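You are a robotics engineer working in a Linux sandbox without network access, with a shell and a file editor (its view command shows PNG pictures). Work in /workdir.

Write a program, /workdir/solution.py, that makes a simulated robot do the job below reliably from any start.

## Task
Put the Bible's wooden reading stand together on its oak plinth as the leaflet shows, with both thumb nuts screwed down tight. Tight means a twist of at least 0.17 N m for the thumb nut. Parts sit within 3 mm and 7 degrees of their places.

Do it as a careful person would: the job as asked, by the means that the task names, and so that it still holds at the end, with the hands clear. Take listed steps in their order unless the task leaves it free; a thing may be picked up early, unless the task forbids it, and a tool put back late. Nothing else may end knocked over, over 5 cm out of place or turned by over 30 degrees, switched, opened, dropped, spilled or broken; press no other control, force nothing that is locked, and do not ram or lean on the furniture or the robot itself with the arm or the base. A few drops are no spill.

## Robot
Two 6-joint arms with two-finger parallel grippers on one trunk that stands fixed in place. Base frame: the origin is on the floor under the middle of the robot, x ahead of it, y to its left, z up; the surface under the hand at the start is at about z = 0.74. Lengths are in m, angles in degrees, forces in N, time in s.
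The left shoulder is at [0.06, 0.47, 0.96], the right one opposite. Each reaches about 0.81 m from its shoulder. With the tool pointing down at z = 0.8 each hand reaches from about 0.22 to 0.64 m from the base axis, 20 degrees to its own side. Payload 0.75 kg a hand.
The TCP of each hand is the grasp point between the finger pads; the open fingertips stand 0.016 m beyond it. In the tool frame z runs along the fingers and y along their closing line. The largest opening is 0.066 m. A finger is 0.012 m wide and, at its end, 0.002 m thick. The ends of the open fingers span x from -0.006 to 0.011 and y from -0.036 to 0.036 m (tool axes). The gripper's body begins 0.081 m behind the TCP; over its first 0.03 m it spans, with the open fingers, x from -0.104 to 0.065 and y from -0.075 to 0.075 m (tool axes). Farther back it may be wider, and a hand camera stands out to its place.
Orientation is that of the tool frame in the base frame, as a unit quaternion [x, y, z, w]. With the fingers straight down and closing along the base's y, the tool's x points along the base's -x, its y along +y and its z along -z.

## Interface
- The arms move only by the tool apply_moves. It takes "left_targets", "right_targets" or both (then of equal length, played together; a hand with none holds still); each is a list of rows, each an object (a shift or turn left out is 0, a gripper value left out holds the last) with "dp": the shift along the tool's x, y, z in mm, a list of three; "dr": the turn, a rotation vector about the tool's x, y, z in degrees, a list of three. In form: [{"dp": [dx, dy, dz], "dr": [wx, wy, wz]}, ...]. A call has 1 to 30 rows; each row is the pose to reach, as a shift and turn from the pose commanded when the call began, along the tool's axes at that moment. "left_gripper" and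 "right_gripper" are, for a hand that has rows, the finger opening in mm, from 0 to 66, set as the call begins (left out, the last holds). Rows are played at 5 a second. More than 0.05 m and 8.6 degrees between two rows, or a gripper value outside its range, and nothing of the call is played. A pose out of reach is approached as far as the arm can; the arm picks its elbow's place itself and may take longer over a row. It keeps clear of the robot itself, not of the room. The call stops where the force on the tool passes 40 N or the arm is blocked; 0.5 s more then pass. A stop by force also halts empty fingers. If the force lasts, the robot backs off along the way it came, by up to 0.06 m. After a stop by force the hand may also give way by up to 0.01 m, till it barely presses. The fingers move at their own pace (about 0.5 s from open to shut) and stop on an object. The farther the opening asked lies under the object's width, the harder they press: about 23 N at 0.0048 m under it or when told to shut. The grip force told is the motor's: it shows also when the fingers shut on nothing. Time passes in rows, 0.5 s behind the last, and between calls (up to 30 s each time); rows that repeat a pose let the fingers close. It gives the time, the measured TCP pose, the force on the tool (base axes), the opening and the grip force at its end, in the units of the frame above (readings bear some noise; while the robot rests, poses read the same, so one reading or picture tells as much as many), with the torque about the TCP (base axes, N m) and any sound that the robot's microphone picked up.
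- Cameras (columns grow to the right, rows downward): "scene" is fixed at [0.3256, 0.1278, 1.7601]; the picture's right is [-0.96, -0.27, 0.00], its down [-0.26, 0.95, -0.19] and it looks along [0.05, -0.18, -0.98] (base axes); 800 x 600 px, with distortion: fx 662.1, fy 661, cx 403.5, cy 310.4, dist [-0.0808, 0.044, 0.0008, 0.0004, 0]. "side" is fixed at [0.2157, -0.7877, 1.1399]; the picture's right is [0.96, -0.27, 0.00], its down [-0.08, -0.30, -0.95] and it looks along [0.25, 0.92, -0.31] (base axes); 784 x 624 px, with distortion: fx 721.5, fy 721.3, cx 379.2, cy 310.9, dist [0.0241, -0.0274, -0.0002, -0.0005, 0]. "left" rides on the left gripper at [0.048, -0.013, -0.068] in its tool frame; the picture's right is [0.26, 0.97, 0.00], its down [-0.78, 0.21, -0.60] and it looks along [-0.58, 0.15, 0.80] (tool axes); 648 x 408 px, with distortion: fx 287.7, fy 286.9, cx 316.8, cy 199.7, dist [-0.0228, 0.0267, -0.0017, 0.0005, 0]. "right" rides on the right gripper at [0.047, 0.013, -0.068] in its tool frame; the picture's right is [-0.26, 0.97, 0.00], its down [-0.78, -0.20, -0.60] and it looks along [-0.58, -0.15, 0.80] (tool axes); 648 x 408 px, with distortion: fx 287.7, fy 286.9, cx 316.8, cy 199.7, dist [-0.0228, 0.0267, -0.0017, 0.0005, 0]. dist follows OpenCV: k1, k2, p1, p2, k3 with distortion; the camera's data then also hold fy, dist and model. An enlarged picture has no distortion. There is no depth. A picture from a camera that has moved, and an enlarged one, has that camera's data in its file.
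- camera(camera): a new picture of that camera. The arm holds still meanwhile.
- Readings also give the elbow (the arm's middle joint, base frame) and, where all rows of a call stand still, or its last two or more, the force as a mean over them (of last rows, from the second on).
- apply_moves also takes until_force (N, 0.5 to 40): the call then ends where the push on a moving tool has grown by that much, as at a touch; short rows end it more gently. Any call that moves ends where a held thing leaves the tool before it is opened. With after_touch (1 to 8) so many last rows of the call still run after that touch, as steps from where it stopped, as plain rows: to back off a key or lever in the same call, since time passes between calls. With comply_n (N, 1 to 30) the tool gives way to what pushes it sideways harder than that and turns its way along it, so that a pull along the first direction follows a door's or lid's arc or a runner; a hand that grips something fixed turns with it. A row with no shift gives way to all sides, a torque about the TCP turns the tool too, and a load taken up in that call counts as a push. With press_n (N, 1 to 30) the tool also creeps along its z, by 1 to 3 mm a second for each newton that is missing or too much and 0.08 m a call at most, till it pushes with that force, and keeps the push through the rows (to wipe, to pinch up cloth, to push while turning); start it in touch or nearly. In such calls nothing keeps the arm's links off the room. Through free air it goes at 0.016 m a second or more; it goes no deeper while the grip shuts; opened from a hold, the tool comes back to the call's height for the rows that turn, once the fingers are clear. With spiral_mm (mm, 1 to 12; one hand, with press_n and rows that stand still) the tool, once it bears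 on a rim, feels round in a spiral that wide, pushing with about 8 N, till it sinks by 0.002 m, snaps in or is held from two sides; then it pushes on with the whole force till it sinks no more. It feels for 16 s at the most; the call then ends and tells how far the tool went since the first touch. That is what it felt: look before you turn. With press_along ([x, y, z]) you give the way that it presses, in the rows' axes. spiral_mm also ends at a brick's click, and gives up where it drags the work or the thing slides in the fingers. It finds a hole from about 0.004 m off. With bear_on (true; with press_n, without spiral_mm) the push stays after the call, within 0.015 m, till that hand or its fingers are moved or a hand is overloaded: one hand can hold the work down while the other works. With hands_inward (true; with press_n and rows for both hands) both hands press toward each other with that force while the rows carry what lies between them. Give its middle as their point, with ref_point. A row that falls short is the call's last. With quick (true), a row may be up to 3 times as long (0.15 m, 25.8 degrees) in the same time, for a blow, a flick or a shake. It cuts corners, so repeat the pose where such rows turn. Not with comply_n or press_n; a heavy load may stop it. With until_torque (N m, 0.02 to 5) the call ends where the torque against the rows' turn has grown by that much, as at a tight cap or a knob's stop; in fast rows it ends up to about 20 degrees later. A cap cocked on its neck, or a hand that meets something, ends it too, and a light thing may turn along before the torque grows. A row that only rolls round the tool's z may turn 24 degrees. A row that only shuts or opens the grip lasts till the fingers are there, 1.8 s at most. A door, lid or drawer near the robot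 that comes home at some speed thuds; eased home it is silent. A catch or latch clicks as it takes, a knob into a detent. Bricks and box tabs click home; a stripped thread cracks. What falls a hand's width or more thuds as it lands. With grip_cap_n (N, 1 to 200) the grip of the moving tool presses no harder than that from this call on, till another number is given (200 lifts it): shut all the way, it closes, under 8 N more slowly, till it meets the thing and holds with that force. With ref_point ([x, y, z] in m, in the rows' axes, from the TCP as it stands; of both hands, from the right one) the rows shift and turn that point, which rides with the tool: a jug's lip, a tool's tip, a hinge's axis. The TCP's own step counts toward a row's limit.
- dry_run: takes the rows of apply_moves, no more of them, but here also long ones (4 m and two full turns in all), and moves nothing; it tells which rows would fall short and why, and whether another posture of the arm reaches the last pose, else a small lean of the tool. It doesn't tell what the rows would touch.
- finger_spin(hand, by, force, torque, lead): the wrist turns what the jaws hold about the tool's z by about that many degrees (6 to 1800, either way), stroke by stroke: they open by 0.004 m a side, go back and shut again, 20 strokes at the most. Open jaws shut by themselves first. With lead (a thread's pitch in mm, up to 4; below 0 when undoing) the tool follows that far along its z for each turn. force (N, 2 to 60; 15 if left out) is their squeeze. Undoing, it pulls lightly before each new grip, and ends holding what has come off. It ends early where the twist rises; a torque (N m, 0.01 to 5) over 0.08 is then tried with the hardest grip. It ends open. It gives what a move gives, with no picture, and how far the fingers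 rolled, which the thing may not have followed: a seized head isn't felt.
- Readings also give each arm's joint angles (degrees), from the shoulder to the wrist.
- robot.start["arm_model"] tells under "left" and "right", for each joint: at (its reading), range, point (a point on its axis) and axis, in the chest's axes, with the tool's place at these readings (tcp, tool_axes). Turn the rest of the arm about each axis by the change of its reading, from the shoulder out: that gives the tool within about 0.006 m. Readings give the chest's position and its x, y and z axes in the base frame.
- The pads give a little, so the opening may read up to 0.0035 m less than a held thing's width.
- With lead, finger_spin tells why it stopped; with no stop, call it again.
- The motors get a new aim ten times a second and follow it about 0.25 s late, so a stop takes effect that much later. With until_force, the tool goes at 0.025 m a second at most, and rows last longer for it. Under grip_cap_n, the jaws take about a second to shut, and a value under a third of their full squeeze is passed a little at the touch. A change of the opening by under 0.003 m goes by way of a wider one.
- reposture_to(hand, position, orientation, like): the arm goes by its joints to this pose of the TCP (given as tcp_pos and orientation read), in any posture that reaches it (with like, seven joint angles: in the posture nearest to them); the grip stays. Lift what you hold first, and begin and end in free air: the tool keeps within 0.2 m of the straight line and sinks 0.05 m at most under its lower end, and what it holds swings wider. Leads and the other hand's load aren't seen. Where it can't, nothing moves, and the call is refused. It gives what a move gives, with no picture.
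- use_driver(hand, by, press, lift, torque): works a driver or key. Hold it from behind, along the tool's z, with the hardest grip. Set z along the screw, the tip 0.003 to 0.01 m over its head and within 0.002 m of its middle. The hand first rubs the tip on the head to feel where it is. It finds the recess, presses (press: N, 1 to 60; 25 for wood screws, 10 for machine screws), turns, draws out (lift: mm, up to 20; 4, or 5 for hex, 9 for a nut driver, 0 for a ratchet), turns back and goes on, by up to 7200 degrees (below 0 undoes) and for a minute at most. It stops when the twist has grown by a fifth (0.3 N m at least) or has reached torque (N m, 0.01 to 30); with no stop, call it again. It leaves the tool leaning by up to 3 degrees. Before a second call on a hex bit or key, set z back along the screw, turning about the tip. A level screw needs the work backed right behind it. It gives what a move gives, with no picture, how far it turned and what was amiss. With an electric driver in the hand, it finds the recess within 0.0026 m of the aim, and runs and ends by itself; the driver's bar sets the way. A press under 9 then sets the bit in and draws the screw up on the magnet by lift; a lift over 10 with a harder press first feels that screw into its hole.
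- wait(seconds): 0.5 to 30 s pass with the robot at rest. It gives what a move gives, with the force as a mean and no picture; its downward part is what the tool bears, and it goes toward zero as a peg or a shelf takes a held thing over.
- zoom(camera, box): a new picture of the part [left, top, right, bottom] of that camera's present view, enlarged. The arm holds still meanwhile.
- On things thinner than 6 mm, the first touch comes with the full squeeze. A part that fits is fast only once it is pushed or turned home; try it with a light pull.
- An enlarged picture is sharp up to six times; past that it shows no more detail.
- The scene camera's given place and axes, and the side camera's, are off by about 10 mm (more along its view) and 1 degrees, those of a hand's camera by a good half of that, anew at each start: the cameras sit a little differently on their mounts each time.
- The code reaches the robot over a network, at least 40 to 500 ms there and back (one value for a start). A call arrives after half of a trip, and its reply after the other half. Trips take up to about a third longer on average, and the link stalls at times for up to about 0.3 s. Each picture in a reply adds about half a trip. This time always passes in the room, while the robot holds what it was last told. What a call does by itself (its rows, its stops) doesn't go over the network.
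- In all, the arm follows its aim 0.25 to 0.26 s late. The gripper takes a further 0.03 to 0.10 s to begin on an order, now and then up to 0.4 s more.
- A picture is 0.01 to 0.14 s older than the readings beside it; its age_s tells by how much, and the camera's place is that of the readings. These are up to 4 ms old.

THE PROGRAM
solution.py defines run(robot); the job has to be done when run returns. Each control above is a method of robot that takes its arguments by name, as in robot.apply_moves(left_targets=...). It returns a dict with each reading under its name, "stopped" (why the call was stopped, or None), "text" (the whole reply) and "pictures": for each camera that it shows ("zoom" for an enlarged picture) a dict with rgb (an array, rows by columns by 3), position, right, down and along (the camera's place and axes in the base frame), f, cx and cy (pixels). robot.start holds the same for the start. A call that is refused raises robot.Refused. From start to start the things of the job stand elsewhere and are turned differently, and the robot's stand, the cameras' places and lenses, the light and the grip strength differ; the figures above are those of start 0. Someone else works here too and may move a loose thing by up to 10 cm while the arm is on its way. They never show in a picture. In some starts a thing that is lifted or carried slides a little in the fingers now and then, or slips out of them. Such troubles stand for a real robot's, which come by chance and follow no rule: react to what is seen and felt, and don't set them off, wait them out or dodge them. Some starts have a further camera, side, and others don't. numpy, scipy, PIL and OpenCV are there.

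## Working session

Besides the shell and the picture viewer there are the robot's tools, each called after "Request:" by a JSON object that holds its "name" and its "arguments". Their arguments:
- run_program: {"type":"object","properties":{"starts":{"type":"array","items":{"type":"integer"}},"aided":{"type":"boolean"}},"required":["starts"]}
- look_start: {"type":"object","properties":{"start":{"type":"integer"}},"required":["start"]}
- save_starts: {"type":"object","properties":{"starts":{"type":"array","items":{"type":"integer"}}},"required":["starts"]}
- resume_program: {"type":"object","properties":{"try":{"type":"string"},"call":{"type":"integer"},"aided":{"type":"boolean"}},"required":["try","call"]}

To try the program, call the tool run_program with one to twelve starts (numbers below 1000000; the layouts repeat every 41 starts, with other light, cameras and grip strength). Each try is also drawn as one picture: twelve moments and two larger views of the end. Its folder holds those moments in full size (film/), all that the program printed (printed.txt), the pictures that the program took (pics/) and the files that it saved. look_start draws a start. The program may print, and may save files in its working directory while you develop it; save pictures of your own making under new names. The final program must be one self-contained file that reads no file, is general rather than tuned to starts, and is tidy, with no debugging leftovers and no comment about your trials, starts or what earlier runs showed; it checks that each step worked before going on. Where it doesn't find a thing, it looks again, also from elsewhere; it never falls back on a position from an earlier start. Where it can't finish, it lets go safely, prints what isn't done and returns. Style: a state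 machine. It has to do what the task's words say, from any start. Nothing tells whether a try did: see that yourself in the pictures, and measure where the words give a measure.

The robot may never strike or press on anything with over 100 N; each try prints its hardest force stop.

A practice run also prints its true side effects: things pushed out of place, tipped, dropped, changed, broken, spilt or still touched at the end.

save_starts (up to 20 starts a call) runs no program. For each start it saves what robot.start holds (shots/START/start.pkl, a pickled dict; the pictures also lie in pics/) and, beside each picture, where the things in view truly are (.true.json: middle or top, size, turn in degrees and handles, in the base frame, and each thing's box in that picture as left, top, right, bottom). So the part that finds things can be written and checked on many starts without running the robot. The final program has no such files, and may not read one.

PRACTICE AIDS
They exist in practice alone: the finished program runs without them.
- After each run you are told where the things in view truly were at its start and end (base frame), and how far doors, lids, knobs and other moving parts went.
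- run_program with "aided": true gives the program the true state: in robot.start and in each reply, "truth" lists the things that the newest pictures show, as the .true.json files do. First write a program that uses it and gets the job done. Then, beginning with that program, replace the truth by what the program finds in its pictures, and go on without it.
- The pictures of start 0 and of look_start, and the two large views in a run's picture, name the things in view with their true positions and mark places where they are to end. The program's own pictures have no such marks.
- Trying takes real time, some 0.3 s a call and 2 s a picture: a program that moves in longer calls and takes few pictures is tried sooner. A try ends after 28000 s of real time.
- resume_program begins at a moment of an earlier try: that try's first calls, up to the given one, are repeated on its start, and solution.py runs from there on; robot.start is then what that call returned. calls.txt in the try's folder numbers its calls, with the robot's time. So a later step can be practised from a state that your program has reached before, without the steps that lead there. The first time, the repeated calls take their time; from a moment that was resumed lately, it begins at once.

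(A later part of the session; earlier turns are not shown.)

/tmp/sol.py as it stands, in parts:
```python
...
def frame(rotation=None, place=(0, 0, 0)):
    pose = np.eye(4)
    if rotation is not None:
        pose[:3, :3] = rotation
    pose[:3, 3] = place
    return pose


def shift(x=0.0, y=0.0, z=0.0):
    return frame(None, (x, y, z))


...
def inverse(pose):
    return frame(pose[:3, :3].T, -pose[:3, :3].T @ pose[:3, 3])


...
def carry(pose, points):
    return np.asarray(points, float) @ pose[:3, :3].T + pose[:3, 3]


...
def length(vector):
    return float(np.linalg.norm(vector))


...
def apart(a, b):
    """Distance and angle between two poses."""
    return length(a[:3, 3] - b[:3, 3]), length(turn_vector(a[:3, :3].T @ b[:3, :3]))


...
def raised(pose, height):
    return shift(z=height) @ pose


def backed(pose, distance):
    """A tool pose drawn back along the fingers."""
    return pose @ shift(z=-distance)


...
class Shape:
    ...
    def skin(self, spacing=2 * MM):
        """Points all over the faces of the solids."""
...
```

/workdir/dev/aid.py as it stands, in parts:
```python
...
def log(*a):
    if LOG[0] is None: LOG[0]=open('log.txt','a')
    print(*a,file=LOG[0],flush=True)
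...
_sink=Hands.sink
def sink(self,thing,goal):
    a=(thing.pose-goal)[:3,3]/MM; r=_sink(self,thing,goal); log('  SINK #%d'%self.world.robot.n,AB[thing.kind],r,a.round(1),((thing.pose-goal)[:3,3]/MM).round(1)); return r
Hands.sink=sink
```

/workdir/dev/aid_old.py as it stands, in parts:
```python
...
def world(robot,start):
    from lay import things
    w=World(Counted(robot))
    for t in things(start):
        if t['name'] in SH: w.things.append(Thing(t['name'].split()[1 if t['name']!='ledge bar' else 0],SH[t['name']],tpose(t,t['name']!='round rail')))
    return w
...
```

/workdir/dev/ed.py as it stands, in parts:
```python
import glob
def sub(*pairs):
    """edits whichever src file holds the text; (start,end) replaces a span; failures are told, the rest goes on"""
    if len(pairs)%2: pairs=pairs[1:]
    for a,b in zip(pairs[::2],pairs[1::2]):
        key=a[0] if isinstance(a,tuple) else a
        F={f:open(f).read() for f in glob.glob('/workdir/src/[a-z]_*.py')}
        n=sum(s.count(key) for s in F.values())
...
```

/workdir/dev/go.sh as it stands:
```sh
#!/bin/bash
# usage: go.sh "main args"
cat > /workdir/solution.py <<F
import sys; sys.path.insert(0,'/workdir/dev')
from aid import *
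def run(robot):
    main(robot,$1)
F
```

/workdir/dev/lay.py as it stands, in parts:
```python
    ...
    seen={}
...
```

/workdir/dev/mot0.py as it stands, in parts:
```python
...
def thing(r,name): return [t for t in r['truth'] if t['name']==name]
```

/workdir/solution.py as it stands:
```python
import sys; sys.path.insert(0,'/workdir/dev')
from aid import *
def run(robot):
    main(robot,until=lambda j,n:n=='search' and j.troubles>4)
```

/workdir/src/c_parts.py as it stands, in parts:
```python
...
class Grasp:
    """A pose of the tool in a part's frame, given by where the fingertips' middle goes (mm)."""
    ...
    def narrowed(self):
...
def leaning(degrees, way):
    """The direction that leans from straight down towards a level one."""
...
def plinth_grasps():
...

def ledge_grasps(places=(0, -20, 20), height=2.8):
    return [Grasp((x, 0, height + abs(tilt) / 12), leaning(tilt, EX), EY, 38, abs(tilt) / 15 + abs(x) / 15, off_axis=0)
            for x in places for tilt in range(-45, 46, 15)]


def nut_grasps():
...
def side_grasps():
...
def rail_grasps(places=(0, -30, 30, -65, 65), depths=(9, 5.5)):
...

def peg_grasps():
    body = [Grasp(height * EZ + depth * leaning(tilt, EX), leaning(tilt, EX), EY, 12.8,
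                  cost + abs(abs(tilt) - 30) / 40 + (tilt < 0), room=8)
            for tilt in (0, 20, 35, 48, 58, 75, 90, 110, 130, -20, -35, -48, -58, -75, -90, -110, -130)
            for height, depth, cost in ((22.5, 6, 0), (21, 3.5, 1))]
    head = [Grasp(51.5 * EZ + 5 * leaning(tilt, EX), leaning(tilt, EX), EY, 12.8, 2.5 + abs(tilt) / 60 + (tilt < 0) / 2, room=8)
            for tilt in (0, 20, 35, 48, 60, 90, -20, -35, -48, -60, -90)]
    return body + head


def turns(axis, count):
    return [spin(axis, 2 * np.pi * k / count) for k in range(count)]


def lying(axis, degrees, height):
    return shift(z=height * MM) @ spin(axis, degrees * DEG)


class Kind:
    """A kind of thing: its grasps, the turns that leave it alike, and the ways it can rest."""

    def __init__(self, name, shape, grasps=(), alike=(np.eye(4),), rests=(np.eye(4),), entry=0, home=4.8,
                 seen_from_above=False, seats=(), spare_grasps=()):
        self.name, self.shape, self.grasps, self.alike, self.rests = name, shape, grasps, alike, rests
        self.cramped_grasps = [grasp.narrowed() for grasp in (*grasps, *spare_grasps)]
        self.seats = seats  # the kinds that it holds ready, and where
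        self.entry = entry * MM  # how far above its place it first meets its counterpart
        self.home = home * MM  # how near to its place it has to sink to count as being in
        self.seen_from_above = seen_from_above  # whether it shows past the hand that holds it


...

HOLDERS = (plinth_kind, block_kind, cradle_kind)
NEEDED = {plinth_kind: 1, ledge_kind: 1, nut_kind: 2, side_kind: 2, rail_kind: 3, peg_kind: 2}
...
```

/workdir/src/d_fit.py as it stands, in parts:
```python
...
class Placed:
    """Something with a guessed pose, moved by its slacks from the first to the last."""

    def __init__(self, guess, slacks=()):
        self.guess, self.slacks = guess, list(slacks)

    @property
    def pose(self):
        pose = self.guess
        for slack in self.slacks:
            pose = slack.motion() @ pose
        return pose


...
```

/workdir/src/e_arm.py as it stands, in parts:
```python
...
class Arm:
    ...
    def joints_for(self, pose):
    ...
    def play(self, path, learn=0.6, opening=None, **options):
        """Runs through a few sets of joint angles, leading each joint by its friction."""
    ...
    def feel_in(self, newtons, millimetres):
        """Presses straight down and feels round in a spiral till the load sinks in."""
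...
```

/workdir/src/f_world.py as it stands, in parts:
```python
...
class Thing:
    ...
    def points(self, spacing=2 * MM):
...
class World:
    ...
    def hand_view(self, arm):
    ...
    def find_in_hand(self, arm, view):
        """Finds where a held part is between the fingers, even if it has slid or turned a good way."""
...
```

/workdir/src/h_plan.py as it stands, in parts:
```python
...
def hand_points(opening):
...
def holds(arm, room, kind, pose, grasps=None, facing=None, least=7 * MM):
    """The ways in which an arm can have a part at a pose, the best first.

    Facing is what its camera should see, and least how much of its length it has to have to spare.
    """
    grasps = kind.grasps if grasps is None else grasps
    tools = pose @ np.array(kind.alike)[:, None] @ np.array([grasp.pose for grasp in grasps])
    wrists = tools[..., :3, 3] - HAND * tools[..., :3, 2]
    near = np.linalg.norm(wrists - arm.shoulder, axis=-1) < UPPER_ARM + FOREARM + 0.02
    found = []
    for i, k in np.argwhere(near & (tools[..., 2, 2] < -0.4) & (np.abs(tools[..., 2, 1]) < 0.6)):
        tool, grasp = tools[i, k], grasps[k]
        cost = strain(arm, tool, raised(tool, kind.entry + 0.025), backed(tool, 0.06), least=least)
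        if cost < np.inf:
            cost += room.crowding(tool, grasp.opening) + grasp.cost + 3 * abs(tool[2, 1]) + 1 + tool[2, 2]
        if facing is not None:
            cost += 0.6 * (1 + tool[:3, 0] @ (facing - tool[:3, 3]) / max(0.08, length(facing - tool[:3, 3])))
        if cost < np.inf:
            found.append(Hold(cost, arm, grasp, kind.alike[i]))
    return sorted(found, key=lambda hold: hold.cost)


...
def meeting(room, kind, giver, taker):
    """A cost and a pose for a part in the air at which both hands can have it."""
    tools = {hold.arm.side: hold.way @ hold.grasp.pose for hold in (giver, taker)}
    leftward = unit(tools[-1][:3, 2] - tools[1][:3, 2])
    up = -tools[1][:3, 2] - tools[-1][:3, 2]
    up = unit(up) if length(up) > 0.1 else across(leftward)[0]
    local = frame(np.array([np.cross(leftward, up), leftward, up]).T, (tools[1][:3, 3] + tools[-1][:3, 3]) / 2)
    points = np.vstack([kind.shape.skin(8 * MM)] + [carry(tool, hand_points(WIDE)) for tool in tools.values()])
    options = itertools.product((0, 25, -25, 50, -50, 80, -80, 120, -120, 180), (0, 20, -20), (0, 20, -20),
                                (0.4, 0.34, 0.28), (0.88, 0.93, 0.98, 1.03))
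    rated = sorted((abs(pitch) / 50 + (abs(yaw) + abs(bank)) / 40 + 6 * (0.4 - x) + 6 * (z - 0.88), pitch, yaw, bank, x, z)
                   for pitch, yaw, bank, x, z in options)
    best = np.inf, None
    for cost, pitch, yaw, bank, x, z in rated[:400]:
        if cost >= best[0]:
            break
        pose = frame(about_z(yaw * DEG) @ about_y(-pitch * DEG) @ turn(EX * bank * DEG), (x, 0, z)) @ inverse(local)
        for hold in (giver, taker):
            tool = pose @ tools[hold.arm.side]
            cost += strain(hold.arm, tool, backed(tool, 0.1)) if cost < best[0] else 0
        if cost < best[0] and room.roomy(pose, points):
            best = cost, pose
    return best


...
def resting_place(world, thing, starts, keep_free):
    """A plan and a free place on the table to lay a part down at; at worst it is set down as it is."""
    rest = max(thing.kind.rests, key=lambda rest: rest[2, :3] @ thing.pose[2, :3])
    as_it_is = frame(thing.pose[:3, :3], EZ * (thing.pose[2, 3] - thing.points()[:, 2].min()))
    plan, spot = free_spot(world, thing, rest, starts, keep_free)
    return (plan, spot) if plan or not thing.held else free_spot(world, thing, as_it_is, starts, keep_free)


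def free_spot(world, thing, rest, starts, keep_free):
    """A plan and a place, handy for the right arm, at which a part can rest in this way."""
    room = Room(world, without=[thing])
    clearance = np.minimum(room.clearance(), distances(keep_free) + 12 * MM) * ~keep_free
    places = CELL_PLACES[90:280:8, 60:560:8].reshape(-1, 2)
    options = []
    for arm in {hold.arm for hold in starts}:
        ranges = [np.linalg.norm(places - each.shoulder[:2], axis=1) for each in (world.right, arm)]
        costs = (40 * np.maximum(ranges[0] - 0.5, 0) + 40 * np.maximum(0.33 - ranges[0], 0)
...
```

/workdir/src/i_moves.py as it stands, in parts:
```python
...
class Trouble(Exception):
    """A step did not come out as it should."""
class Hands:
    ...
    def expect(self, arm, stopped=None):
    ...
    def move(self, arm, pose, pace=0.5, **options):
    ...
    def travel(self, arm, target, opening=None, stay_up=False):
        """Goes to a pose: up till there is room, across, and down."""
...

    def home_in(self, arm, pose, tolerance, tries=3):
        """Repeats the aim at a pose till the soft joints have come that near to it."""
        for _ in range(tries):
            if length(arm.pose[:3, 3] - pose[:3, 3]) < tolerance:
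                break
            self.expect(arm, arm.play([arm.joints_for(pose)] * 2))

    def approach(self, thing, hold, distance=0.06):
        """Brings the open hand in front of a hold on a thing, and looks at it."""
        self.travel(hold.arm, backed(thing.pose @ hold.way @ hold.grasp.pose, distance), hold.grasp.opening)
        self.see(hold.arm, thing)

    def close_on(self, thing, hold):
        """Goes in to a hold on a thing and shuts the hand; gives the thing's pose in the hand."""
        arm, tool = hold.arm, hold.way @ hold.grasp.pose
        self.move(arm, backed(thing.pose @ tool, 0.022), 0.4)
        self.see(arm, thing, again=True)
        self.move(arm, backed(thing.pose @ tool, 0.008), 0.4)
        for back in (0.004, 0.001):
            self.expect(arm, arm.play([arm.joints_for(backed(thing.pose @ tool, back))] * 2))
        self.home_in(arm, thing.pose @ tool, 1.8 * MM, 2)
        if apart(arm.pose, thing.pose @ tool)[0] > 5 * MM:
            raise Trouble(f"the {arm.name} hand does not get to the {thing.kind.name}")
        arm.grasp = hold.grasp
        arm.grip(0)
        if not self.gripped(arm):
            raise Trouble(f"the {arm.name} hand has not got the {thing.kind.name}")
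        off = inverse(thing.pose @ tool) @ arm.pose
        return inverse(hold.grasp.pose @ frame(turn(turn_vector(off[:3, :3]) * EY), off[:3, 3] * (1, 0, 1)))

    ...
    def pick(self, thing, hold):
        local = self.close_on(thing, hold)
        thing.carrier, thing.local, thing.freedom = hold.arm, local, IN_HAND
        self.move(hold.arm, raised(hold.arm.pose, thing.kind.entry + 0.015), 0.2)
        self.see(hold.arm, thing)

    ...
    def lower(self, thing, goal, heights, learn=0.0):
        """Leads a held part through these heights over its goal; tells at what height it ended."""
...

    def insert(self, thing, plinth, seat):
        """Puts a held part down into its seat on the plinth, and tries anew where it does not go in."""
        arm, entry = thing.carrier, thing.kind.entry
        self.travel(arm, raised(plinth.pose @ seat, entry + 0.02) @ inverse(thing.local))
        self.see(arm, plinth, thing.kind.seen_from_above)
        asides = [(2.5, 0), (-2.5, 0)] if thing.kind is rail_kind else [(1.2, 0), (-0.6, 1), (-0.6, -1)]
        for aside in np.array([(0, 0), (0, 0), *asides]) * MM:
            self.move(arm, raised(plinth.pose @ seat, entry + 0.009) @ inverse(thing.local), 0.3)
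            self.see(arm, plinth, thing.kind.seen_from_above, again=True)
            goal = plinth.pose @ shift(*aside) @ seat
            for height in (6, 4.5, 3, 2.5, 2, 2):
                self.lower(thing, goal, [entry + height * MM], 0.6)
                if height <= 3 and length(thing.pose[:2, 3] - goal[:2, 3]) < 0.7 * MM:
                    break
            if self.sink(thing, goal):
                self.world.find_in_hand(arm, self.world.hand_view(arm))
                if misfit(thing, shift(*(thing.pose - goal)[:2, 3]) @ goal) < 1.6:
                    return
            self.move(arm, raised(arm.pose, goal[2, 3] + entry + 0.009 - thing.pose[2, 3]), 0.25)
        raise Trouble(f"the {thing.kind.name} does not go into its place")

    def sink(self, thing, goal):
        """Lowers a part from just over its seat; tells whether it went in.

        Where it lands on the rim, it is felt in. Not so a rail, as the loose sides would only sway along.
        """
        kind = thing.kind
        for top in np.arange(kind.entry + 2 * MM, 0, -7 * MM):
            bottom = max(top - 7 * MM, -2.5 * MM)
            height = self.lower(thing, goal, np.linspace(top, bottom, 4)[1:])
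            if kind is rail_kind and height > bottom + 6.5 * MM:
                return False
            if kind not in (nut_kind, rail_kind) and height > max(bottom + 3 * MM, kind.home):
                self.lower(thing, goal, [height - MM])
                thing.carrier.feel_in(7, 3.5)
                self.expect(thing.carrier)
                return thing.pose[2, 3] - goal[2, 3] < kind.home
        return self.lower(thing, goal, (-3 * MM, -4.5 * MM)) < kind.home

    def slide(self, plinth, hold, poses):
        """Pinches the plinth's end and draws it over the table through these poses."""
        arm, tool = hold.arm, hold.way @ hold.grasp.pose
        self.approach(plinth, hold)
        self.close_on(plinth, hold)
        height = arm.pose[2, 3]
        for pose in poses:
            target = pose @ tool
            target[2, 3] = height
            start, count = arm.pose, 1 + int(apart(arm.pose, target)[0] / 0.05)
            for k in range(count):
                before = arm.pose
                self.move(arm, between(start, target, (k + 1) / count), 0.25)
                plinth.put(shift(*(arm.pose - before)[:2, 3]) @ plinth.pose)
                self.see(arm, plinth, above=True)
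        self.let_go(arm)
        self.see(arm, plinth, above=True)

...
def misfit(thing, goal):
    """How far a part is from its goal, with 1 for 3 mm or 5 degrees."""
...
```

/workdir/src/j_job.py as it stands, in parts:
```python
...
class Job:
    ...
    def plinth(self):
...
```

View /tmp/m.png

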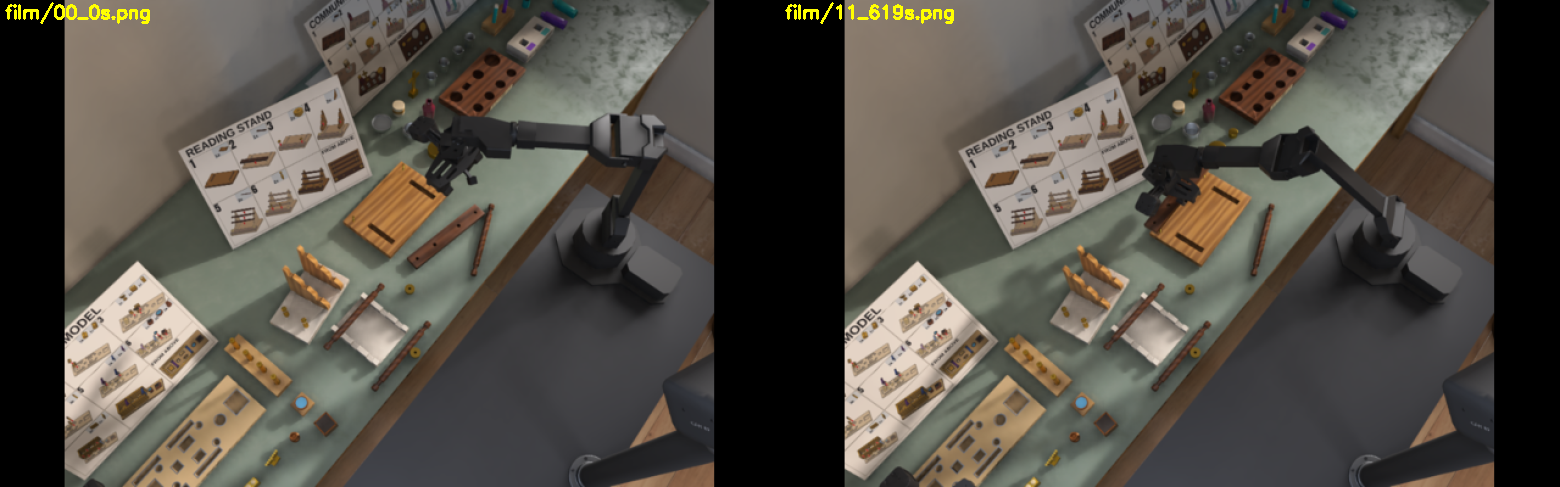

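```bash
cd /workdir/dev; cat > /tmp/e.py <<'E'
from ed import sub
sub(
"def ledge_grasps(places=(0, -20, 20), height=2.8):\n    return [Grasp((x, 0, height + abs(tilt) / 12), leaning(tilt, EX), EY, 38, abs(tilt) / 15 + abs(x) / 15, off_axis=0)",
"def ledge_grasps(places=(0, -20, 20)):\n    return [Grasp((x, 0, 5 + abs(tilt) / 18), leaning(tilt, EX), EY, 38, abs(tilt) / 15 + abs(x) / 15, off_axis=0)",
("def peg_grasps():","def turns("),
'''def peg_grasps():
    """Grasps by the body and by the head, leaving out those in which the camera would see the peg end on."""
    def grasp(height, depth, tilt, cost):
        way = leaning(tilt, EX)
        return Grasp(height * EZ + depth * way, way, EY, 12.8, cost + abs(abs(tilt) - 25) / 50 + (tilt > 0) / 2, room=8)

    tilts = (0, -20, -35, -48, -58, -75, -90, 75, 90)
    return ([grasp(height, depth, tilt, cost) for tilt in (*tilts, -110, -130, 48, 58, 110, 130)
             for height, depth, cost in ((22.5, 6, 0), (21, 3.5, 1))] + [grasp(51.5, 5, tilt, 2.5) for tilt in tilts])


def lengthwise_peg_grasps():
    return [Grasp((3, 0, 29), EX, sign * EZ, 58, 4, room=4) for sign in (1, -1)]


''',
("class Kind:","HOLDERS = "),
'''class Joint:
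    """How a part goes down into its seat; given in mm."""

    AROUND = [(1.8 * np.cos(angle), 1.8 * np.sin(angle)) for angle in np.array([0, 180, 60, 240, 120, 300]) * DEG]

    def __init__(self, entry, home=4.8, stride=3.5, lag=3, spirals=0, asides=AROUND):
        self.entry = entry * MM  # how far above its place it first meets its counterpart
        self.home = home * MM  # how near to its place it has to sink to count as being in
        self.stride = stride * MM  # the steps in which it is lowered
        self.lag = lag * MM  # how far it stays behind its aim when it has landed on a rim
        self.spirals = spirals  # in how many tries it may be felt in
        self.aims = np.array([(0, 0), (0, 0), *asides]) * MM  # where it is tried, from where its seat is seen


class Kind:
    """A kind of thing: its grasps, the turns that leave it alike, and the ways it can rest."""

    def __init__(self, name, shape, grasps=(), alike=(np.eye(4),), rests=(np.eye(4),), joint=Joint(0),
                 seen_from_above=False, seats=(), spare_grasps=()):
        self.name, self.shape, self.grasps, self.alike, self.rests = name, shape, grasps, alike, rests
        self.cramped_grasps = [grasp.narrowed() for grasp in (*grasps, *spare_grasps)]
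        self.joint = joint
        self.seats = seats  # the kinds that it holds ready, and where
        self.seen_from_above = seen_from_above  # whether it shows past the hand that holds it


plinth_kind = Kind("plinth", PLINTH, plinth_grasps())
ledge_kind = Kind("ledge bar", LEDGE, ledge_grasps(), turns(EZ, 2), seen_from_above=True,
                  joint=Joint(27, stride=2.5, asides=Joint.AROUND + [(3.6, 0), (-3.6, 0)]),
                  spare_grasps=ledge_grasps((-30, 30, -55, 55, -75, 75, -95, 95)))
nut_kind = Kind("thumb nut", NUT, nut_grasps(), turns(EZ, 12), joint=Joint(4.5, home=2.2, stride=7, lag=9),
                rests=[np.eye(4), lying(EX, 180, 15)] + [lying(EX, way, 12) @ shift(z=-0.009) for way in (90, -90)])
side_kind = Kind("notched side", SIDE, side_grasps(), joint=Joint(12, spirals=2), seen_from_above=True,
                 rests=[lying(EY, way, 6) @ shift(z=-0.06) for way in (90, -90)] + [np.eye(4)])
rail_kind = Kind("round rail", RAIL, rail_grasps(), [a @ b for a in turns(EX, 24) for b in turns(EZ, 2)],
                 rests=[lying(EX, 0, 8)], seen_from_above=True,
                 joint=Joint(20, home=3, stride=7, lag=6.5, asides=[(2.5, 0), (-2.5, 0), (4.5, 0), (-4.5, 0)]),
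                 spare_grasps=rail_grasps((0, -30, 30, -65, 65), [3]) + rail_grasps((-99, 99), (5.5, 3)))
peg_kind = Kind("page peg", PEG, peg_grasps(), turns(EZ, 24), rests=[lying(EY, 90, 6.4) @ shift(z=-0.029)],
                joint=Joint(12, spirals=2), spare_grasps=lengthwise_peg_grasps())
block_kind = Kind("parts block", BLOCK, seats=[(side_kind, shift(x * MM, 0, 6 * MM)) for x in (65, 5)]
                  + [(peg_kind, shift(-60 * MM, y * MM, 6 * MM)) for y in (28, -28)])
cradle_kind = Kind("rail cradle", CRADLE, seats=[(rail_kind, shift(0, y * MM, 20 * MM)) for y in (-48, 0, 48)])

''',
"raised(tool, kind.entry + 0.025)","raised(tool, kind.joint.entry + 0.025)",
"thing.kind.entry + 0.015","thing.kind.joint.entry + 0.015",
"    points = np.vstack([kind.shape.skin(8 * MM)] + [carry(tool, hand_points(WIDE)) for tool in tools.values()])",
"    points = np.vstack([kind.shape.skin(8 * MM)] + [carry(backed(tool, back), hand_points(WIDE))\n                                                    for tool in tools.values() for back in (0, 0.045, 0.09)])",
("    as_it_is = frame(","def free_spot"),
'''    plan, spot = free_spot(world, thing, rest, starts, keep_free)
    if plan or not thing.held:
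        return plan, spot
    fingers = carry(thing.carrier.pose, hand_points(thing.carrier.grasp.opening))
    lowest = min(thing.points()[:, 2].min(), fingers[:, 2].min() - FINE)
    return free_spot(world, thing, frame(thing.pose[:3, :3], EZ * (thing.pose[2, 3] - lowest)), starts, keep_free)


''',
"    @property\n    def twist(self):",
'''    @property
    def borne(self):
        """Whether something pushes the hand up harder than the joints' friction would."""
        return self.reply[self.name + "_wrist_force"][2] > 9

    @property
    def twist(self):''',
("    def home_in(self","    def approach(self, thing, hold"),
'''    def home_in(self, arm, pose):
        """Goes the last millimetres to a pose, but does not stay pressing on what the fingertips meet."""
        for back in (4 * MM, MM, 0, 0):
            if arm.borne or (not back and apart(arm.pose, pose)[0] < 1.8 * MM):
                break
            self.expect(arm, arm.play([arm.joints_for(backed(pose, back))] * 2))
        if arm.borne:
            self.expect(arm, arm.play([arm.joints_for(raised(arm.pose, MM))] * 2, 0))

''',
'''        for back in (0.004, 0.001):
            self.expect(arm, arm.play([arm.joints_for(backed(thing.pose @ tool, back))] * 2))
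        self.home_in(arm, thing.pose @ tool, 1.8 * MM, 2)
        if apart(arm.pose, thing.pose @ tool)[0] > 5 * MM:''',
'''        self.home_in(arm, thing.pose @ tool)
        if apart(arm.pose, thing.pose @ tool)[0] > 6 * MM:''',
("    def insert(self, thing, plinth, seat):","    def slide(self, plinth"),
'''    def insert(self, thing, plinth, seat):
        """Puts a held part down into its seat on the plinth, and tries anew where it does not go in."""
        arm, joint = thing.carrier, thing.kind.joint
        self.travel(arm, raised(plinth.pose @ seat, joint.entry + 0.02) @ inverse(thing.local))
        self.see(arm, plinth, thing.kind.seen_from_above)
        gripped_at = carry(inverse(thing.local), PADS)
        for count, aim in enumerate(joint.aims):
            self.move(arm, raised(plinth.pose @ seat, joint.entry + 0.009) @ inverse(thing.local), 0.3)
            self.see(arm, plinth, thing.kind.seen_from_above, again=True)
            if count and length(carry(thing.local, gripped_at) - PADS) > 6 * MM:
                raise Trouble(f"the {thing.kind.name} has slid in the fingers")
            goal = plinth.pose @ shift(*aim) @ seat
            for height in (6, 4.5, 3, 2.5, 2, 2):
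                self.lower(thing, goal, [joint.entry + height * MM], 0.6)
                if height <= 3 and length(thing.pose[:2, 3] - goal[:2, 3]) < 0.7 * MM:
                    break
            if self.sink(thing, goal, count < joint.spirals):
                self.world.find_in_hand(arm, self.world.hand_view(arm))
                if misfit(thing, shift(*(thing.pose - goal)[:2, 3]) @ goal) < 1.6:
                    return
            self.move(arm, raised(arm.pose, goal[2, 3] + joint.entry + 0.009 - thing.pose[2, 3]), 0.25)
        raise Trouble(f"the {thing.kind.name} does not go into its place")

    def sink(self, thing, goal, feel):
        """Lowers a part from just over its seat, and may feel it in from the rim; tells whether it went in."""
        joint = thing.kind.joint
        for top in np.arange(joint.entry + 2 * MM, 0, -joint.stride):
            bottom = max(top - joint.stride, -2.5 * MM)
            height = self.lower(thing, goal, np.linspace(top, bottom, 4)[1:])
            entered = height < joint.entry - 7 * MM
            if height > max(bottom + joint.lag + entered * 3 * MM, joint.home):
                if feel:
                    self.lower(thing, goal, [height - MM])
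                    thing.carrier.feel_in(7, 3.5)
                    self.expect(thing.carrier)
                return thing.pose[2, 3] - goal[2, 3] < joint.home
        return self.lower(thing, goal, (-3 * MM, -4.5 * MM)) < joint.home

''',
"lag=6.5, asides","lag=3.5, asides",
)
E
./py /tmp/e.py; cat py; sed -i 's/^def sink(self,thing,goal):/def sink(self,thing,goal,*b):/; s/r=_sink(self,thing,goal)/r=_sink(self,thing,goal,*b)/' aid.py; grep -n "\.entry\|\.home" ../src/* | grep -v joint; cat t13.py
```

```text
#!/bin/bash
PYTHONPATH=/workdir/dev:$PYTHONPATH exec python3 "$@"
../src/c_parts.py:240:        self.entry = entry * MM  # how far above its place it first meets its counterpart
../src/c_parts.py:241:        self.home = home * MM  # how near to its place it has to sink to count as being in
../src/i_moves.py:89:        self.home_in(arm, thing.pose @ tool)
from aid import *
from lay import things
import time
KD={'oak plinth':plinth_kind,**{k.name:k for k in(ledge_kind,nut_kind,side_kind,rail_kind,peg_kind,block_kind,cradle_kind)}}
class Rb:
    Refused=KeyError
    def __init__(s,st): s.start=st
    def camera(s,camera): return {'pictures':s.start['pictures']}
def make(s):
    st=pickle.load(open(f'/workdir/shots/{s}/start.pkl','rb')); job=Job(Rb(st)); w=job.world
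    for t in things(s):
        if t['name'] in KD: w.add(KD[t['name']],tpose(t,t['name']!='round rail'))
    if not w.all(block_kind):
        sd=max(w.all(side_kind),key=lambda t:-t.pose[1,3]); w.add(block_kind,sd.pose@shift(-.065,0,-.006))
    for t in w.things:
        if t.kind in(side_kind,peg_kind): t.attach(w.all(block_kind)[0],IN_SEAT)
        if t.kind is rail_kind and t.pose[2,3]>.755 and w.all(cradle_kind): t.attach(w.all(cradle_kind)[0],IN_SEAT)
    v=w.scene_view(); sl=Slack(v.pose[:3,3],10,1); v.slacks=[sl]; fit([(v,[Body(t.shape,t.pose) for t in w.things]+w.hiding())],30)
    w.clutter.carve(v,w.things,[])
    X,Y=CELL_PLACES[...,0],CELL_PLACES[...,1]; edge=X[w.clutter.floor].min()
    m=(X>edge+.01)&(((X<.53)&(Y<.29))|((X<.66)&(Y>-.3)&(Y<.29)))
    w.clutter.floor|=m; w.clutter.heights[m]=0; w.clutter.heights[(Y>.29)&(X<.68)]=np.minimum(w.clutter.heights[(Y>.29)&(X<.68)],.09)*((Y>.34)[(Y>.29)&(X<.68)])
    return job
def hd(h):
    return '%s[%s t%d c%.1f]'%(h.arm.name[0],' '.join('%d'%x for x in carry(h.grasp.pose,(.0035,0,.008))/MM),np.degrees(np.arccos(-h.grasp.pose[2,2])),h.cost)
if __name__=='__main__':
  for s in map(int,sys.argv[1:]):
    job=make(s); w=job.world; st=job.make_way; o=''; T0=time.time()
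    if any(w.missing(k) for k in NEEDED): print(s,'missing',[k.name for k in NEEDED if w.missing(k)]); continue
    try:
      for it in range(150):
        n=st.__name__; p=job.part; t0=time.time()
        if n=='slide': job.plinth.put(job.way[1][-1]); o+=' SLIDE%s'%(job.plinth.pose[:2,3].round(2)); st=job.make_way
        elif n=='approach': h=job.plan.hold; p.carrier,p.local=h.arm,inverse(h.grasp.pose); h.arm.grasp=h.grasp; h.arm.joints=h.arm.joints_for(frame(DOWN,(.35,.3*h.arm.side,1))); o+='\n   %s %s'%(p.kind.name.split()[-1 if p.kind is not ledge_kind else 0],hd(h)); st=job.route
        elif n=='hand_over': h=job.plan.taker; p.carrier,p.local=h.arm,inverse(h.grasp.pose); h.arm.grasp=h.grasp; o+=' >%s %.1f'%(hd(h),job.plan.cost); st=job.route
        elif n=='lay_down': p.carrier,p.local=None,job.spot; o+=' lay%s'%job.spot[:2,3].round(2); st=job.make_way
        elif n=='insert': p.carrier,p.local=job.plinth,STEPS[job.step][1]; job.seated[job.step]=p; o+=' in %.1f'%job.plan.cost; st=job.choose
        elif n=='inspect': break
        else: st=st()
        if time.time()-t0>3: o+=' (%s %.0fs)'%(n,time.time()-t0)
    except Trouble as e: o+=' TROUBLE %s'%e
    print(s,'%.0fs'%(time.time()-T0),o if len(sys.argv)<5 else ' '.join(x if 'TROUBLE' in x or 'SLIDE' in x else x.split()[0]+':'+''.join(c[0] for c in x.replace('>',' ').split() if c[:2] in('l[','r['))+('_' if 'lay' in x else '') for x in o.split('\n') if x.strip()))
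```

```bash
cd /workdir/dev; ls ../shots | sort -n | tr '\n' ' '; (./py t13.py $(seq 0 2 39) > /tmp/p0.txt 2>&1 &) ; timeout 560 ./py t13.py $(seq 1 2 39) > /tmp/p1.txt 2>&1; sleep 5; cat /tmp/p0.txt /tmp/p1.txt | sed 's/ledge:r //; s/nut://g; s/side://g; s/rail:/R/g; s/peg:/P/g' | cut -c1-220
```

```text
0 1 2 3 4 5 6 7 8 9 10 11 12 13 14 15 16 17 18 19 20 21 22 23 24 25 26 27 28 29 30 31 32 33 34 35 36 37 38 39 0 10s    ledge r[-3 0 13 t0 c0.0] lay[ 0.4  -0.48] SLIDE[ 0.41 -0.22] r r lr lr Rlr Rr Rr Pl Plr
2 12s ledge:r_    nut r[-3 0 12 t0 c0.0] lay[ 0.4  -0.44] SLIDE[ 0.43 -0.24] r r lr lr Rr Rlr Rlr Pl Plr
4 12s ledge:r_    nut r[-3 0 12 t0 c0.0] lay[ 0.36 -0.12] SLIDE[ 0.46 -0.3 ] r r lr rlr Rlr Rr Rr Plr Plr
6 12s ledge:r_    nut r[-3 0 12 t0 c0.0] lay[ 0.4  -0.41] SLIDE[ 0.42 -0.23] r r lr lr Rlr Rlr Rlr Pl Plr
8 14s ledge:r_ r_    nut r[-3 0 12 t0 c0.0] lay[ 0.4  -0.44] SLIDE[ 0.44 -0.25] r r lr lr Rlr Rlr Rlr Plr Plr
10 9s ledge:r_    nut r[-3 0 12 t0 c0.0] lay[ 0.26 -0.19] SLIDE[ 0.41 -0.22] r r lr lr Rlr Rlr Rr Pl Plr
12 11s ledge:r_    nut r[-3 0 12 t0 c0.0] lay[ 0.29 -0.06] SLIDE[ 0.42 -0.22] r r_ r lr lr Rlr Rr Rlr Pl Plr
14 12s ledge:r_ r_    rail r[0 0 2 t0 c0.9] lay[ 0.28 -0.22] SLIDE[ 0.43 -0.25] r r r lr Rr Rr Rr Plr Plr
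16 11s    ledge r[-3 0 13 t0 c0.0] lay[ 0.39 -0.54] SLIDE[ 0.46 -0.28] r r lr lr Rr Rr Rr Plr Plr
18 17s ledge:r_ Rl_    nut r[-3 0 12 t0 c0.0] lay[ 0.26 -0.19] SLIDE[ 0.4  -0.21] r r lr lr Rlr Rr Rlr Pl Plr
20 10s    ledge r[-3 0 13 t0 c0.0] lay[ 0.4  -0.49] SLIDE[ 0.42 -0.23] r r lr lr Rlr Rlr Rr Pl Plr
22 11s    ledge r[-3 0 13 t0 c0.0] lay[ 0.4  -0.52] SLIDE[ 0.4  -0.21] r l_ r lr lr Rlr Rlr Rlr Pl Plr
24 11s ledge:r_    nut r[-3 0 12 t0 c0.0] lay[ 0.4  -0.52] SLIDE[ 0.42 -0.23] l_ r r lr lr Rlr Rlr Rlr Pl Plr
26 11s ledge:r_    nut r[-3 0 12 t0 c0.0] lay[ 0.42 -0.4 ] SLIDE[ 0.4 -0.2] r r lr lr Rr Rr Rlr Pl Plr
28 11s ledge:r_    nut r[-3 0 12 t0 c0.0] lay[ 0.4  -0.49] SLIDE[ 0.36 -0.17] r r l lr Rlr Rlr Rlr Pl Plr
30 11s ledge:r_ r_    nut r[-3 0 12 t0 c0.1] lay[ 0.28 -0.19] SLIDE[ 0.43 -0.24] r r lr lr Rlr Rr Rr Plr Plr
32 11s ledge:r_    nut r[-3 0 12 t0 c0.0] lay[ 0.42 -0.51] SLIDE[ 0.39 -0.18] r r lr lr Rlr Rlr Rlr Pl Plr
34 9s ledge:r_    nut r[-3 0 12 t0 c0.0] lay[ 0.42 -0.51] SLIDE[ 0.38 -0.19] r r lr lr Rlr Rlr Rlr Pl Plr
36 9s    ledge r[-3 0 13 t0 c0.0] lay[ 0.39 -0.38] SLIDE[ 0.37 -0.18] l_ r r_ r lr lr Rlr Rlr Rlr Pl Plr
38 9s ledge:r_ r_    nut r[-3 0 12 t0 c0.0] lay[ 0.48 -0.54] SLIDE[ 0.42 -0.24] r r lr lr Rlr Rlr Rlr Plr Plr
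1 12s    ledge r[-3 0 13 t0 c0.0] lay[ 0.44 -0.48] SLIDE[ 0.45 -0.28] r l_ r lr lr Rlr Rlr Rr Plr Plr
3 11s ledge:r_ Rr_ r_    nut r[-3 0 12 t0 c0.0] lay[ 0.32 -0.06] SLIDE[ 0.42 -0.23] r r lr lr Rr Rr Rr Pl Plr
5 16s ledge:r_ Rr_ r_    nut r[-3 0 12 t0 c0.2] lay[ 0.42 -0.4 ] SLIDE[ 0.38 -0.2 ] r r lr lr Rr Rlr Rlr Plr Plr
7 14s ledge:r_ r_    nut r[-3 0 12 t0 c-0.0] lay[ 0.37 -0.62] SLIDE[ 0.43 -0.26] r r lr lr Rr Rlr Rr Plr Plr
9 18s ledge:r_ Rr_ r_    nut r[-3 0 12 t0 c0.0] lay[ 0.47 -0.62] SLIDE[ 0.41 -0.27] r r lr lr Rr Rlr Rlr Plr Plr
11 60s (make_way: ledge:r_    nut r[-3 0 12 t0 c0.0] lay[ 0.44 -0.51] (make_way 16s) SLIDE[ 0.45 -0.24] l_ r r lr lr Rlr Rlr Rlr Plr Plr
13 11s ledge:r_    nut r[-3 0 12 t0 c0.0] lay[ 0.39 -0.43] SLIDE[ 0.42 -0.24] r r lr lr Rlr Rlr Rlr Pl Plr
15 10s ledge:r_ r_    nut r[-3 0 12 t0 c0.0] lay[ 0.44 -0.54] SLIDE[ 0.41 -0.22] r r lr lr Rr Rlr Rlr Pl Plr
17 15s ledge:r_ r_ r_    rail r[0 0 2 t0 c0.5] lay[ 0.44 -0.62] SLIDE[ 0.43 -0.25] r r lr lr Rlr Rlr Rr Plr Plr
19 10s ledge:r_    nut r[-3 0 12 t0 c0.0] lay[ 0.39 -0.41] SLIDE[ 0.41 -0.22] r r lr lr Rlr Rr Rr Pl Plr
21 11s ledge:r_ r_ Rr_    nut r[-3 0 12 t0 c0.3] lay[ 0.44 -0.44] SLIDE[ 0.42 -0.25] r r lr rl Rr Rr Rlr Plr Plr
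23 10s ledge:r_    nut r[-3 0 12 t0 c0.0] lay[ 0.29 -0.11] SLIDE[ 0.41 -0.24] r r lr lr Rlr Rr Rlr Plr Plr
25 9s ledge:r_ r_    nut r[-3 0 12 t0 c0.0] lay[ 0.34 -0.04] SLIDE[ 0.42 -0.22] r r lr r Rr Rr Rlr Pl Plr
27 8s ledge:r_    nut r[-3 0 12 t0 c-0.0] lay[ 0.44 -0.52] SLIDE[ 0.44 -0.25] r r lr lr Rr Rlr Rr Plr Plr
29 13s ledge:r_ r_ r_    rail r[0 0 2 t0 c0.5] lay[ 0.44 -0.62] SLIDE[ 0.41 -0.22] r r lr lr Rlr Rlr Rr Pl Plr
31 11s ledge:r_    nut r[-3 0 12 t0 c0.0] lay[ 0.34 -0.04] SLIDE[ 0.42 -0.24] r l_ r lr lr Rlr Rlr Rlr Pl Plr
33 12s ledge:r_    nut r[-3 0 12 t0 c0.0] lay[ 0.28 -0.03] SLIDE[ 0.4 -0.2] r r lr lr Rlr Rlr Rlr Pl Plr
35 17s Rr_ ledge:r_    rail r[0 0 2 t0 c0.5] lay[ 0.28 -0.03] SLIDE[ 0.4 -0.2] l_ r l_ r lr lr Rr Rr Rlr Pl Plr
37 10s    ledge r[-3 0 13 t0 c0.0] lay[ 0.4  -0.49] SLIDE[ 0.42 -0.24] r l_ r lr lr Rlr Rlr Rr Pl Plr
39 9s    ledge r[-3 0 13 t0 c0.0] lay[ 0.44 -0.51] SLIDE[ 0.43 -0.26] r l_ r lr lr Rlr Rlr Rlr Plr Plr
```

```bash
cd /workdir/dev; cat > sum.sh <<'E'
#!/bin/bash
# sum.sh RUN : one line per run with troubles and failed sinks
for d in /workdir/runs/$1*; do echo "--- $(basename $d): $(grep -c . $d/calls.txt) calls, $(grep '^==' $d/log.txt | tail -1)"
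grep -h "TROUBLE\|REFUSED\|limit at 40\|thud\|crack" $d/log.txt | cut -c1-170 | head -${2:-12}
grep SINK $d/log.txt | awk '{printf "%s%s ", $3, ($4=="True"?"+":"-" $2)}'; echo " spirals $(grep -c spiral $d/log.txt)"; done
E
chmod +x sum.sh; ./go.sh "until=lambda j,n:n=='search' and j.troubles>4"
```

```text
(no output)
```

Request:
{"name": "run_program", "arguments": {"starts": [14,5,21,32], "aided": true}}

```text
start 14: the program ran to its end; ended at 1163 s after 746 calls; force stops 0; side effects: none; picture: runs/036_start14/film.png
truly, at the start (base frame, m): oak plinth middle [0.535, -0.274, 0.762], turned 90.0 degrees; notched side middle [0.536, 0.056, 0.816], turned -80.0 degrees; page peg middle [0.496, 0.115, 0.775], turned -80.0 degrees; notched side middle [0.546, -0.003, 0.816], turned -80.0 degrees; page peg middle [0.551, 0.125, 0.775], turned -80.0 degrees; round rail middle [0.274, 0.024, 0.748], turned 90.0 degrees; round rail middle [0.306, -0.347, 0.748], turned 113.0 degrees; round rail middle [0.421, 0.023, 0.76], turned -90.0 degrees; ledge bar middle [0.383, -0.295, 0.747], turned -100.0 degrees; thumb nut middle [0.364, -0.119, 0.747], turned -10.0 degrees; thumb nut middle [0.252, 0.0, 0.747], turned 143.0 degrees; bread table middle [0.34, 0.46, 0.758], turned -94.0 degrees; tabernacle base middle [0.495, 0.487, 0.749], turned -90.0 degrees; lampstand middle [0.34, 0.39, 0.767], turned -84.0 degrees; basin foot middle [0.34, 0.325, 0.754], turned -90.0 degrees; tin lid middle [0.565, -0.49, 0.749], turned 90.0 degrees
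truly, at the end (base frame, m): oak plinth middle [0.479, -0.293, 0.762], turned 92.0 degrees; notched side middle [0.536, 0.056, 0.816], turned -80.0 degrees; page peg middle [0.496, 0.115, 0.775], turned -80.0 degrees; notched side middle [0.546, -0.003, 0.816], turned -80.0 degrees; page peg middle [0.551, 0.125, 0.775], turned -80.0 degrees; round rail middle [0.274, 0.024, 0.748], turned 90.0 degrees; round rail middle [0.306, -0.347, 0.748], turned 113.0 degrees; round rail middle [0.421, 0.023, 0.76], turned -90.0 degrees; ledge bar middle [0.537, -0.29, 0.766], turned 92.0 degrees; thumb nut middle [0.54, -0.393, 0.78], turned 19.0 degrees; thumb nut middle [0.252, 0.0, 0.747], turned 143.0 degrees; bread table middle [0.34, 0.46, 0.758], turned -94.0 degrees; lampstand middle [0.34, 0.39, 0.767], turned -84.0 degrees; tabernacle base middle [0.495, 0.487, 0.749], turned -90.0 degrees; flask cap middle [0.565, -0.565, 0.748], turned 90.0 degrees; tin lid middle [0.565, -0.49, 0.749], turned 90.0 degrees
#225 insert: Trouble: the ledge bar does not go into its place
#346 insert: Trouble: the ledge bar does not go into its place
#469 insert: Trouble: the ledge bar does not go into its place
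The thumb nut is tight at 0.37 N m.
#629 route: Trouble: no hand can get at the thumb nut
#649 route: Trouble: there is no way on for the thumb nut
#683 route: Trouble: no hand can get at the thumb nut
#700 route: Trouble: no hand can get at the thumb nut
#745 choose: Trouble: the thumb nut is not to be found
HALT == #746 1163s/1143s search nu

start 5: the program ran to its end; ended at 1987 s after 1058 calls; force stops 2, the hardest at 46 N; side effects: st peg0 is still touched; picture: runs/036_start5/film.png
truly, at the start (base frame, m): oak plinth middle [0.494, -0.103, 0.762], turned 90.0 degrees; notched side middle [0.538, 0.168, 0.816], turned -104.0 degrees; page peg middle [0.525, 0.238, 0.775], turned -104.0 degrees; notched side middle [0.523, 0.11, 0.816], turned -104.0 degrees; page peg middle [0.58, 0.225, 0.775], turned -104.0 degrees; round rail middle [0.332, -0.055, 0.748], turned -95.0 degrees; round rail middle [0.354, 0.184, 0.76], turned -87.0 degrees; round rail middle [0.402, 0.186, 0.76], turned -87.0 degrees; ledge bar middle [0.375, -0.11, 0.747], turned -88.0 degrees; thumb nut middle [0.274, -0.247, 0.747], turned 41.0 degrees; thumb nut middle [0.281, -0.167, 0.747], turned -130.0 degrees; rail cradle middle [0.354, 0.184, 0.75], turned -87.0 degrees; pillar middle [0.454, 0.359, 0.786], turned -90.0 degrees; wash basin middle [0.377, 0.359, 0.757], turned -90.0 degrees; pillar middle [0.498, 0.359, 0.786], turned -90.0 degrees; basin rest middle [0.377, 0.359, 0.747], turned -90.0 degrees
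truly, at the end (base frame, m): oak plinth middle [0.383, -0.218, 0.762], turned 84.0 degrees; notched side middle [0.372, -0.131, 0.817], turned 84.0 degrees; page peg middle [0.44, -0.268, 0.849], turned 171.0 degrees; notched side middle [0.353, -0.3, 0.817], turned 84.0 degrees; page peg middle [0.288, -0.004, 0.747], turned -138.0 degrees; round rail middle [0.324, -0.211, 0.863], turned -96.0 degrees; round rail middle [0.392, -0.218, 0.795], turned -96.0 degrees; round rail middle [0.358, -0.214, 0.829], turned -96.0 degrees; ledge bar middle [0.448, -0.164, 0.766], turned -97.0 degrees; thumb nut middle [0.452, -0.123, 0.78], turned 159.0 degrees; thumb nut middle [0.429, -0.326, 0.78], turned -78.0 degrees; tin lid middle [0.565, -0.39, 0.749], turned 90.0 degrees; flask cap middle [0.565, -0.465, 0.748], turned 90.0 degrees; bread tin middle [0.655, -0.39, 0.755], turned -90.0 degrees; bread table middle [0.34, 0.56, 0.758], turned -94.0 degrees; lampstand middle [0.34, 0.49, 0.767], turned -84.0 degrees
The thumb nut is tight at 0.34 N m.
The thumb nut is tight at 0.27 N m.
#802 insert: Trouble: the page peg does not go into its place
#839 insert: Trouble: the right arm was stopped in row 5 (right hand): the force on the tool passed its limit at 46 N (the readings are from after the stop); the commanded pose is now the measured one
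#876 approach: Trouble: the right camera does not show the page peg where it should be
#994 insert: Trouble: the page peg does not go into its place
#1055 insert: Trouble: the right arm was stopped in row 2 (right hand): the force on the tool passed its limit at 40 N (the readings are from after the stop); the commanded pose is now the measured one
HALT == #1058 1986s/1626s search pe

start 21: the program ran to its end; ended at 809 s after 545 calls; force stops 0; side effects: none; picture: runs/036_start21/film.png
truly, at the start (base frame, m): oak plinth middle [0.562, -0.265, 0.762], turned 94.0 degrees; notched side middle [0.591, 0.04, 0.816], turned -90.0 degrees; page peg middle [0.562, 0.105, 0.775], turned -90.0 degrees; notched side middle [0.591, -0.02, 0.816], turned -90.0 degrees; page peg middle [0.618, 0.105, 0.775], turned -90.0 degrees; round rail middle [0.534, 0.197, 0.748], turned -6.0 degrees; round rail middle [0.42, 0.045, 0.76], turned -90.0 degrees; round rail middle [0.324, -0.04, 0.748], turned 82.0 degrees; ledge bar middle [0.437, -0.237, 0.747], turned -89.0 degrees; thumb nut middle [0.374, -0.246, 0.747], turned -87.0 degrees; thumb nut middle [0.312, -0.337, 0.747], turned -151.0 degrees; rail cradle middle [0.42, 0.045, 0.75], turned -90.0 degrees; bronze altar middle [0.353, 0.259, 0.758], turned -97.0 degrees; wash basin middle [0.427, 0.259, 0.757], turned -90.0 degrees; basin rest middle [0.427, 0.259, 0.747], turned -90.0 degrees; pillar middle [0.504, 0.259, 0.786], turned -90.0 degrees
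truly, at the end (base frame, m): oak plinth middle [0.478, -0.312, 0.762], turned 91.0 degrees; notched side middle [0.46, -0.397, 0.817], turned 91.0 degrees; page peg middle [0.562, 0.105, 0.775], turned -90.0 degrees; notched side middle [0.456, -0.227, 0.817], turned 91.0 degrees; page peg middle [0.618, 0.105, 0.775], turned -90.0 degrees; round rail middle [0.534, 0.197, 0.748], turned -6.0 degrees; round rail middle [0.486, -0.312, 0.795], turned -89.0 degrees; round rail middle [0.453, -0.312, 0.829], turned -89.0 degrees; ledge bar middle [0.537, -0.311, 0.766], turned -89.0 degrees; thumb nut middle [0.534, -0.208, 0.78], turned 129.0 degrees; thumb nut middle [0.539, -0.412, 0.78], turned 65.0 degrees; bread table middle [0.39, 0.46, 0.758], turned -94.0 degrees; lampstand middle [0.39, 0.39, 0.767], turned -84.0 degrees; tabernacle base middle [0.545, 0.487, 0.749], turned -90.0 degrees; basin foot middle [0.39, 0.325, 0.754], turned -90.0 degrees; flask cap middle [0.615, -0.565, 0.748], turned 90.0 degrees
The thumb nut is tight at 0.33 N m.
The thumb nut is tight at 0.34 N m.
#516 route: Trouble: no hand can get at the round rail
#524 route: Trouble: no hand can get at the round rail
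#531 route: Trouble: no hand can get at the round rail
#538 route: Trouble: no hand can get at the round rail
#545 route: Trouble: no hand can get at the round rail
HALT == #545 784s/787s search ra

start 32: the program ran to its end; ended at 1114 s after 725 calls; force stops 0; side effects: none; picture: runs/036_start32/film.png
truly, at the start (base frame, m): oak plinth middle [0.539, -0.015, 0.762], turned -78.0 degrees; notched side middle [0.527, 0.239, 0.816], turned -96.0 degrees; page peg middle [0.505, 0.307, 0.775], turned -96.0 degrees; notched side middle [0.521, 0.179, 0.816], turned -96.0 degrees; page peg middle [0.561, 0.301, 0.775], turned -96.0 degrees; round rail middle [0.259, 0.241, 0.748], turned 90.0 degrees; round rail middle [0.356, 0.266, 0.76], turned -78.0 degrees; round rail middle [0.57, 0.4, 0.748], turned -176.0 degrees; ledge bar middle [0.369, -0.073, 0.747], turned -85.0 degrees; thumb nut middle [0.302, -0.089, 0.747], turned 25.0 degrees; thumb nut middle [0.304, 0.001, 0.747], turned -34.0 degrees; pillar middle [0.454, 0.459, 0.786], turned -90.0 degrees; pillar middle [0.498, 0.459, 0.786], turned -90.0 degrees; rail cradle middle [0.356, 0.266, 0.75], turned -78.0 degrees; parts block middle [0.527, 0.244, 0.749], turned -96.0 degrees; pillar middle [0.542, 0.459, 0.786], turned -90.0 degrees
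truly, at the end (base frame, m): oak plinth middle [0.381, -0.193, 0.762], turned -76.0 degrees; notched side middle [0.421, -0.27, 0.817], turned -76.0 degrees; page peg middle [0.315, -0.167, 0.79], turned 134.0 degrees; notched side middle [0.38, -0.105, 0.817], turned -76.0 degrees; page peg middle [0.335, -0.248, 0.79], turned -132.0 degrees; round rail middle [0.405, -0.186, 0.829], turned 104.0 degrees; round rail middle [0.373, -0.194, 0.795], turned -76.0 degrees; round rail middle [0.438, -0.178, 0.863], turned 104.0 degrees; ledge bar middle [0.325, -0.207, 0.766], turned 104.0 degrees; thumb nut middle [0.349, -0.306, 0.78], turned 73.0 degrees; thumb nut middle [0.3, -0.108, 0.78], turned -100.0 degrees; lampstand middle [0.34, 0.59, 0.767], turned -84.0 degrees; basin foot middle [0.34, 0.525, 0.754], turned -90.0 degrees; bread table middle [0.34, 0.66, 0.758], turned -94.0 degrees; bronze altar middle [0.303, 0.459, 0.758], turned -97.0 degrees; wash basin middle [0.377, 0.459, 0.757], turned -90.0 degrees
The thumb nut is tight at 0.31 N m.
The thumb nut is tight at 0.33 N m.
#644 hand_over: Trouble: the page peg has left the left hand
#672 hand_over: Trouble: the right camera does not show the page peg where it should be
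#716 insert: Trouble: the right camera does not show the page peg where it should be
The reading stand is together.
```

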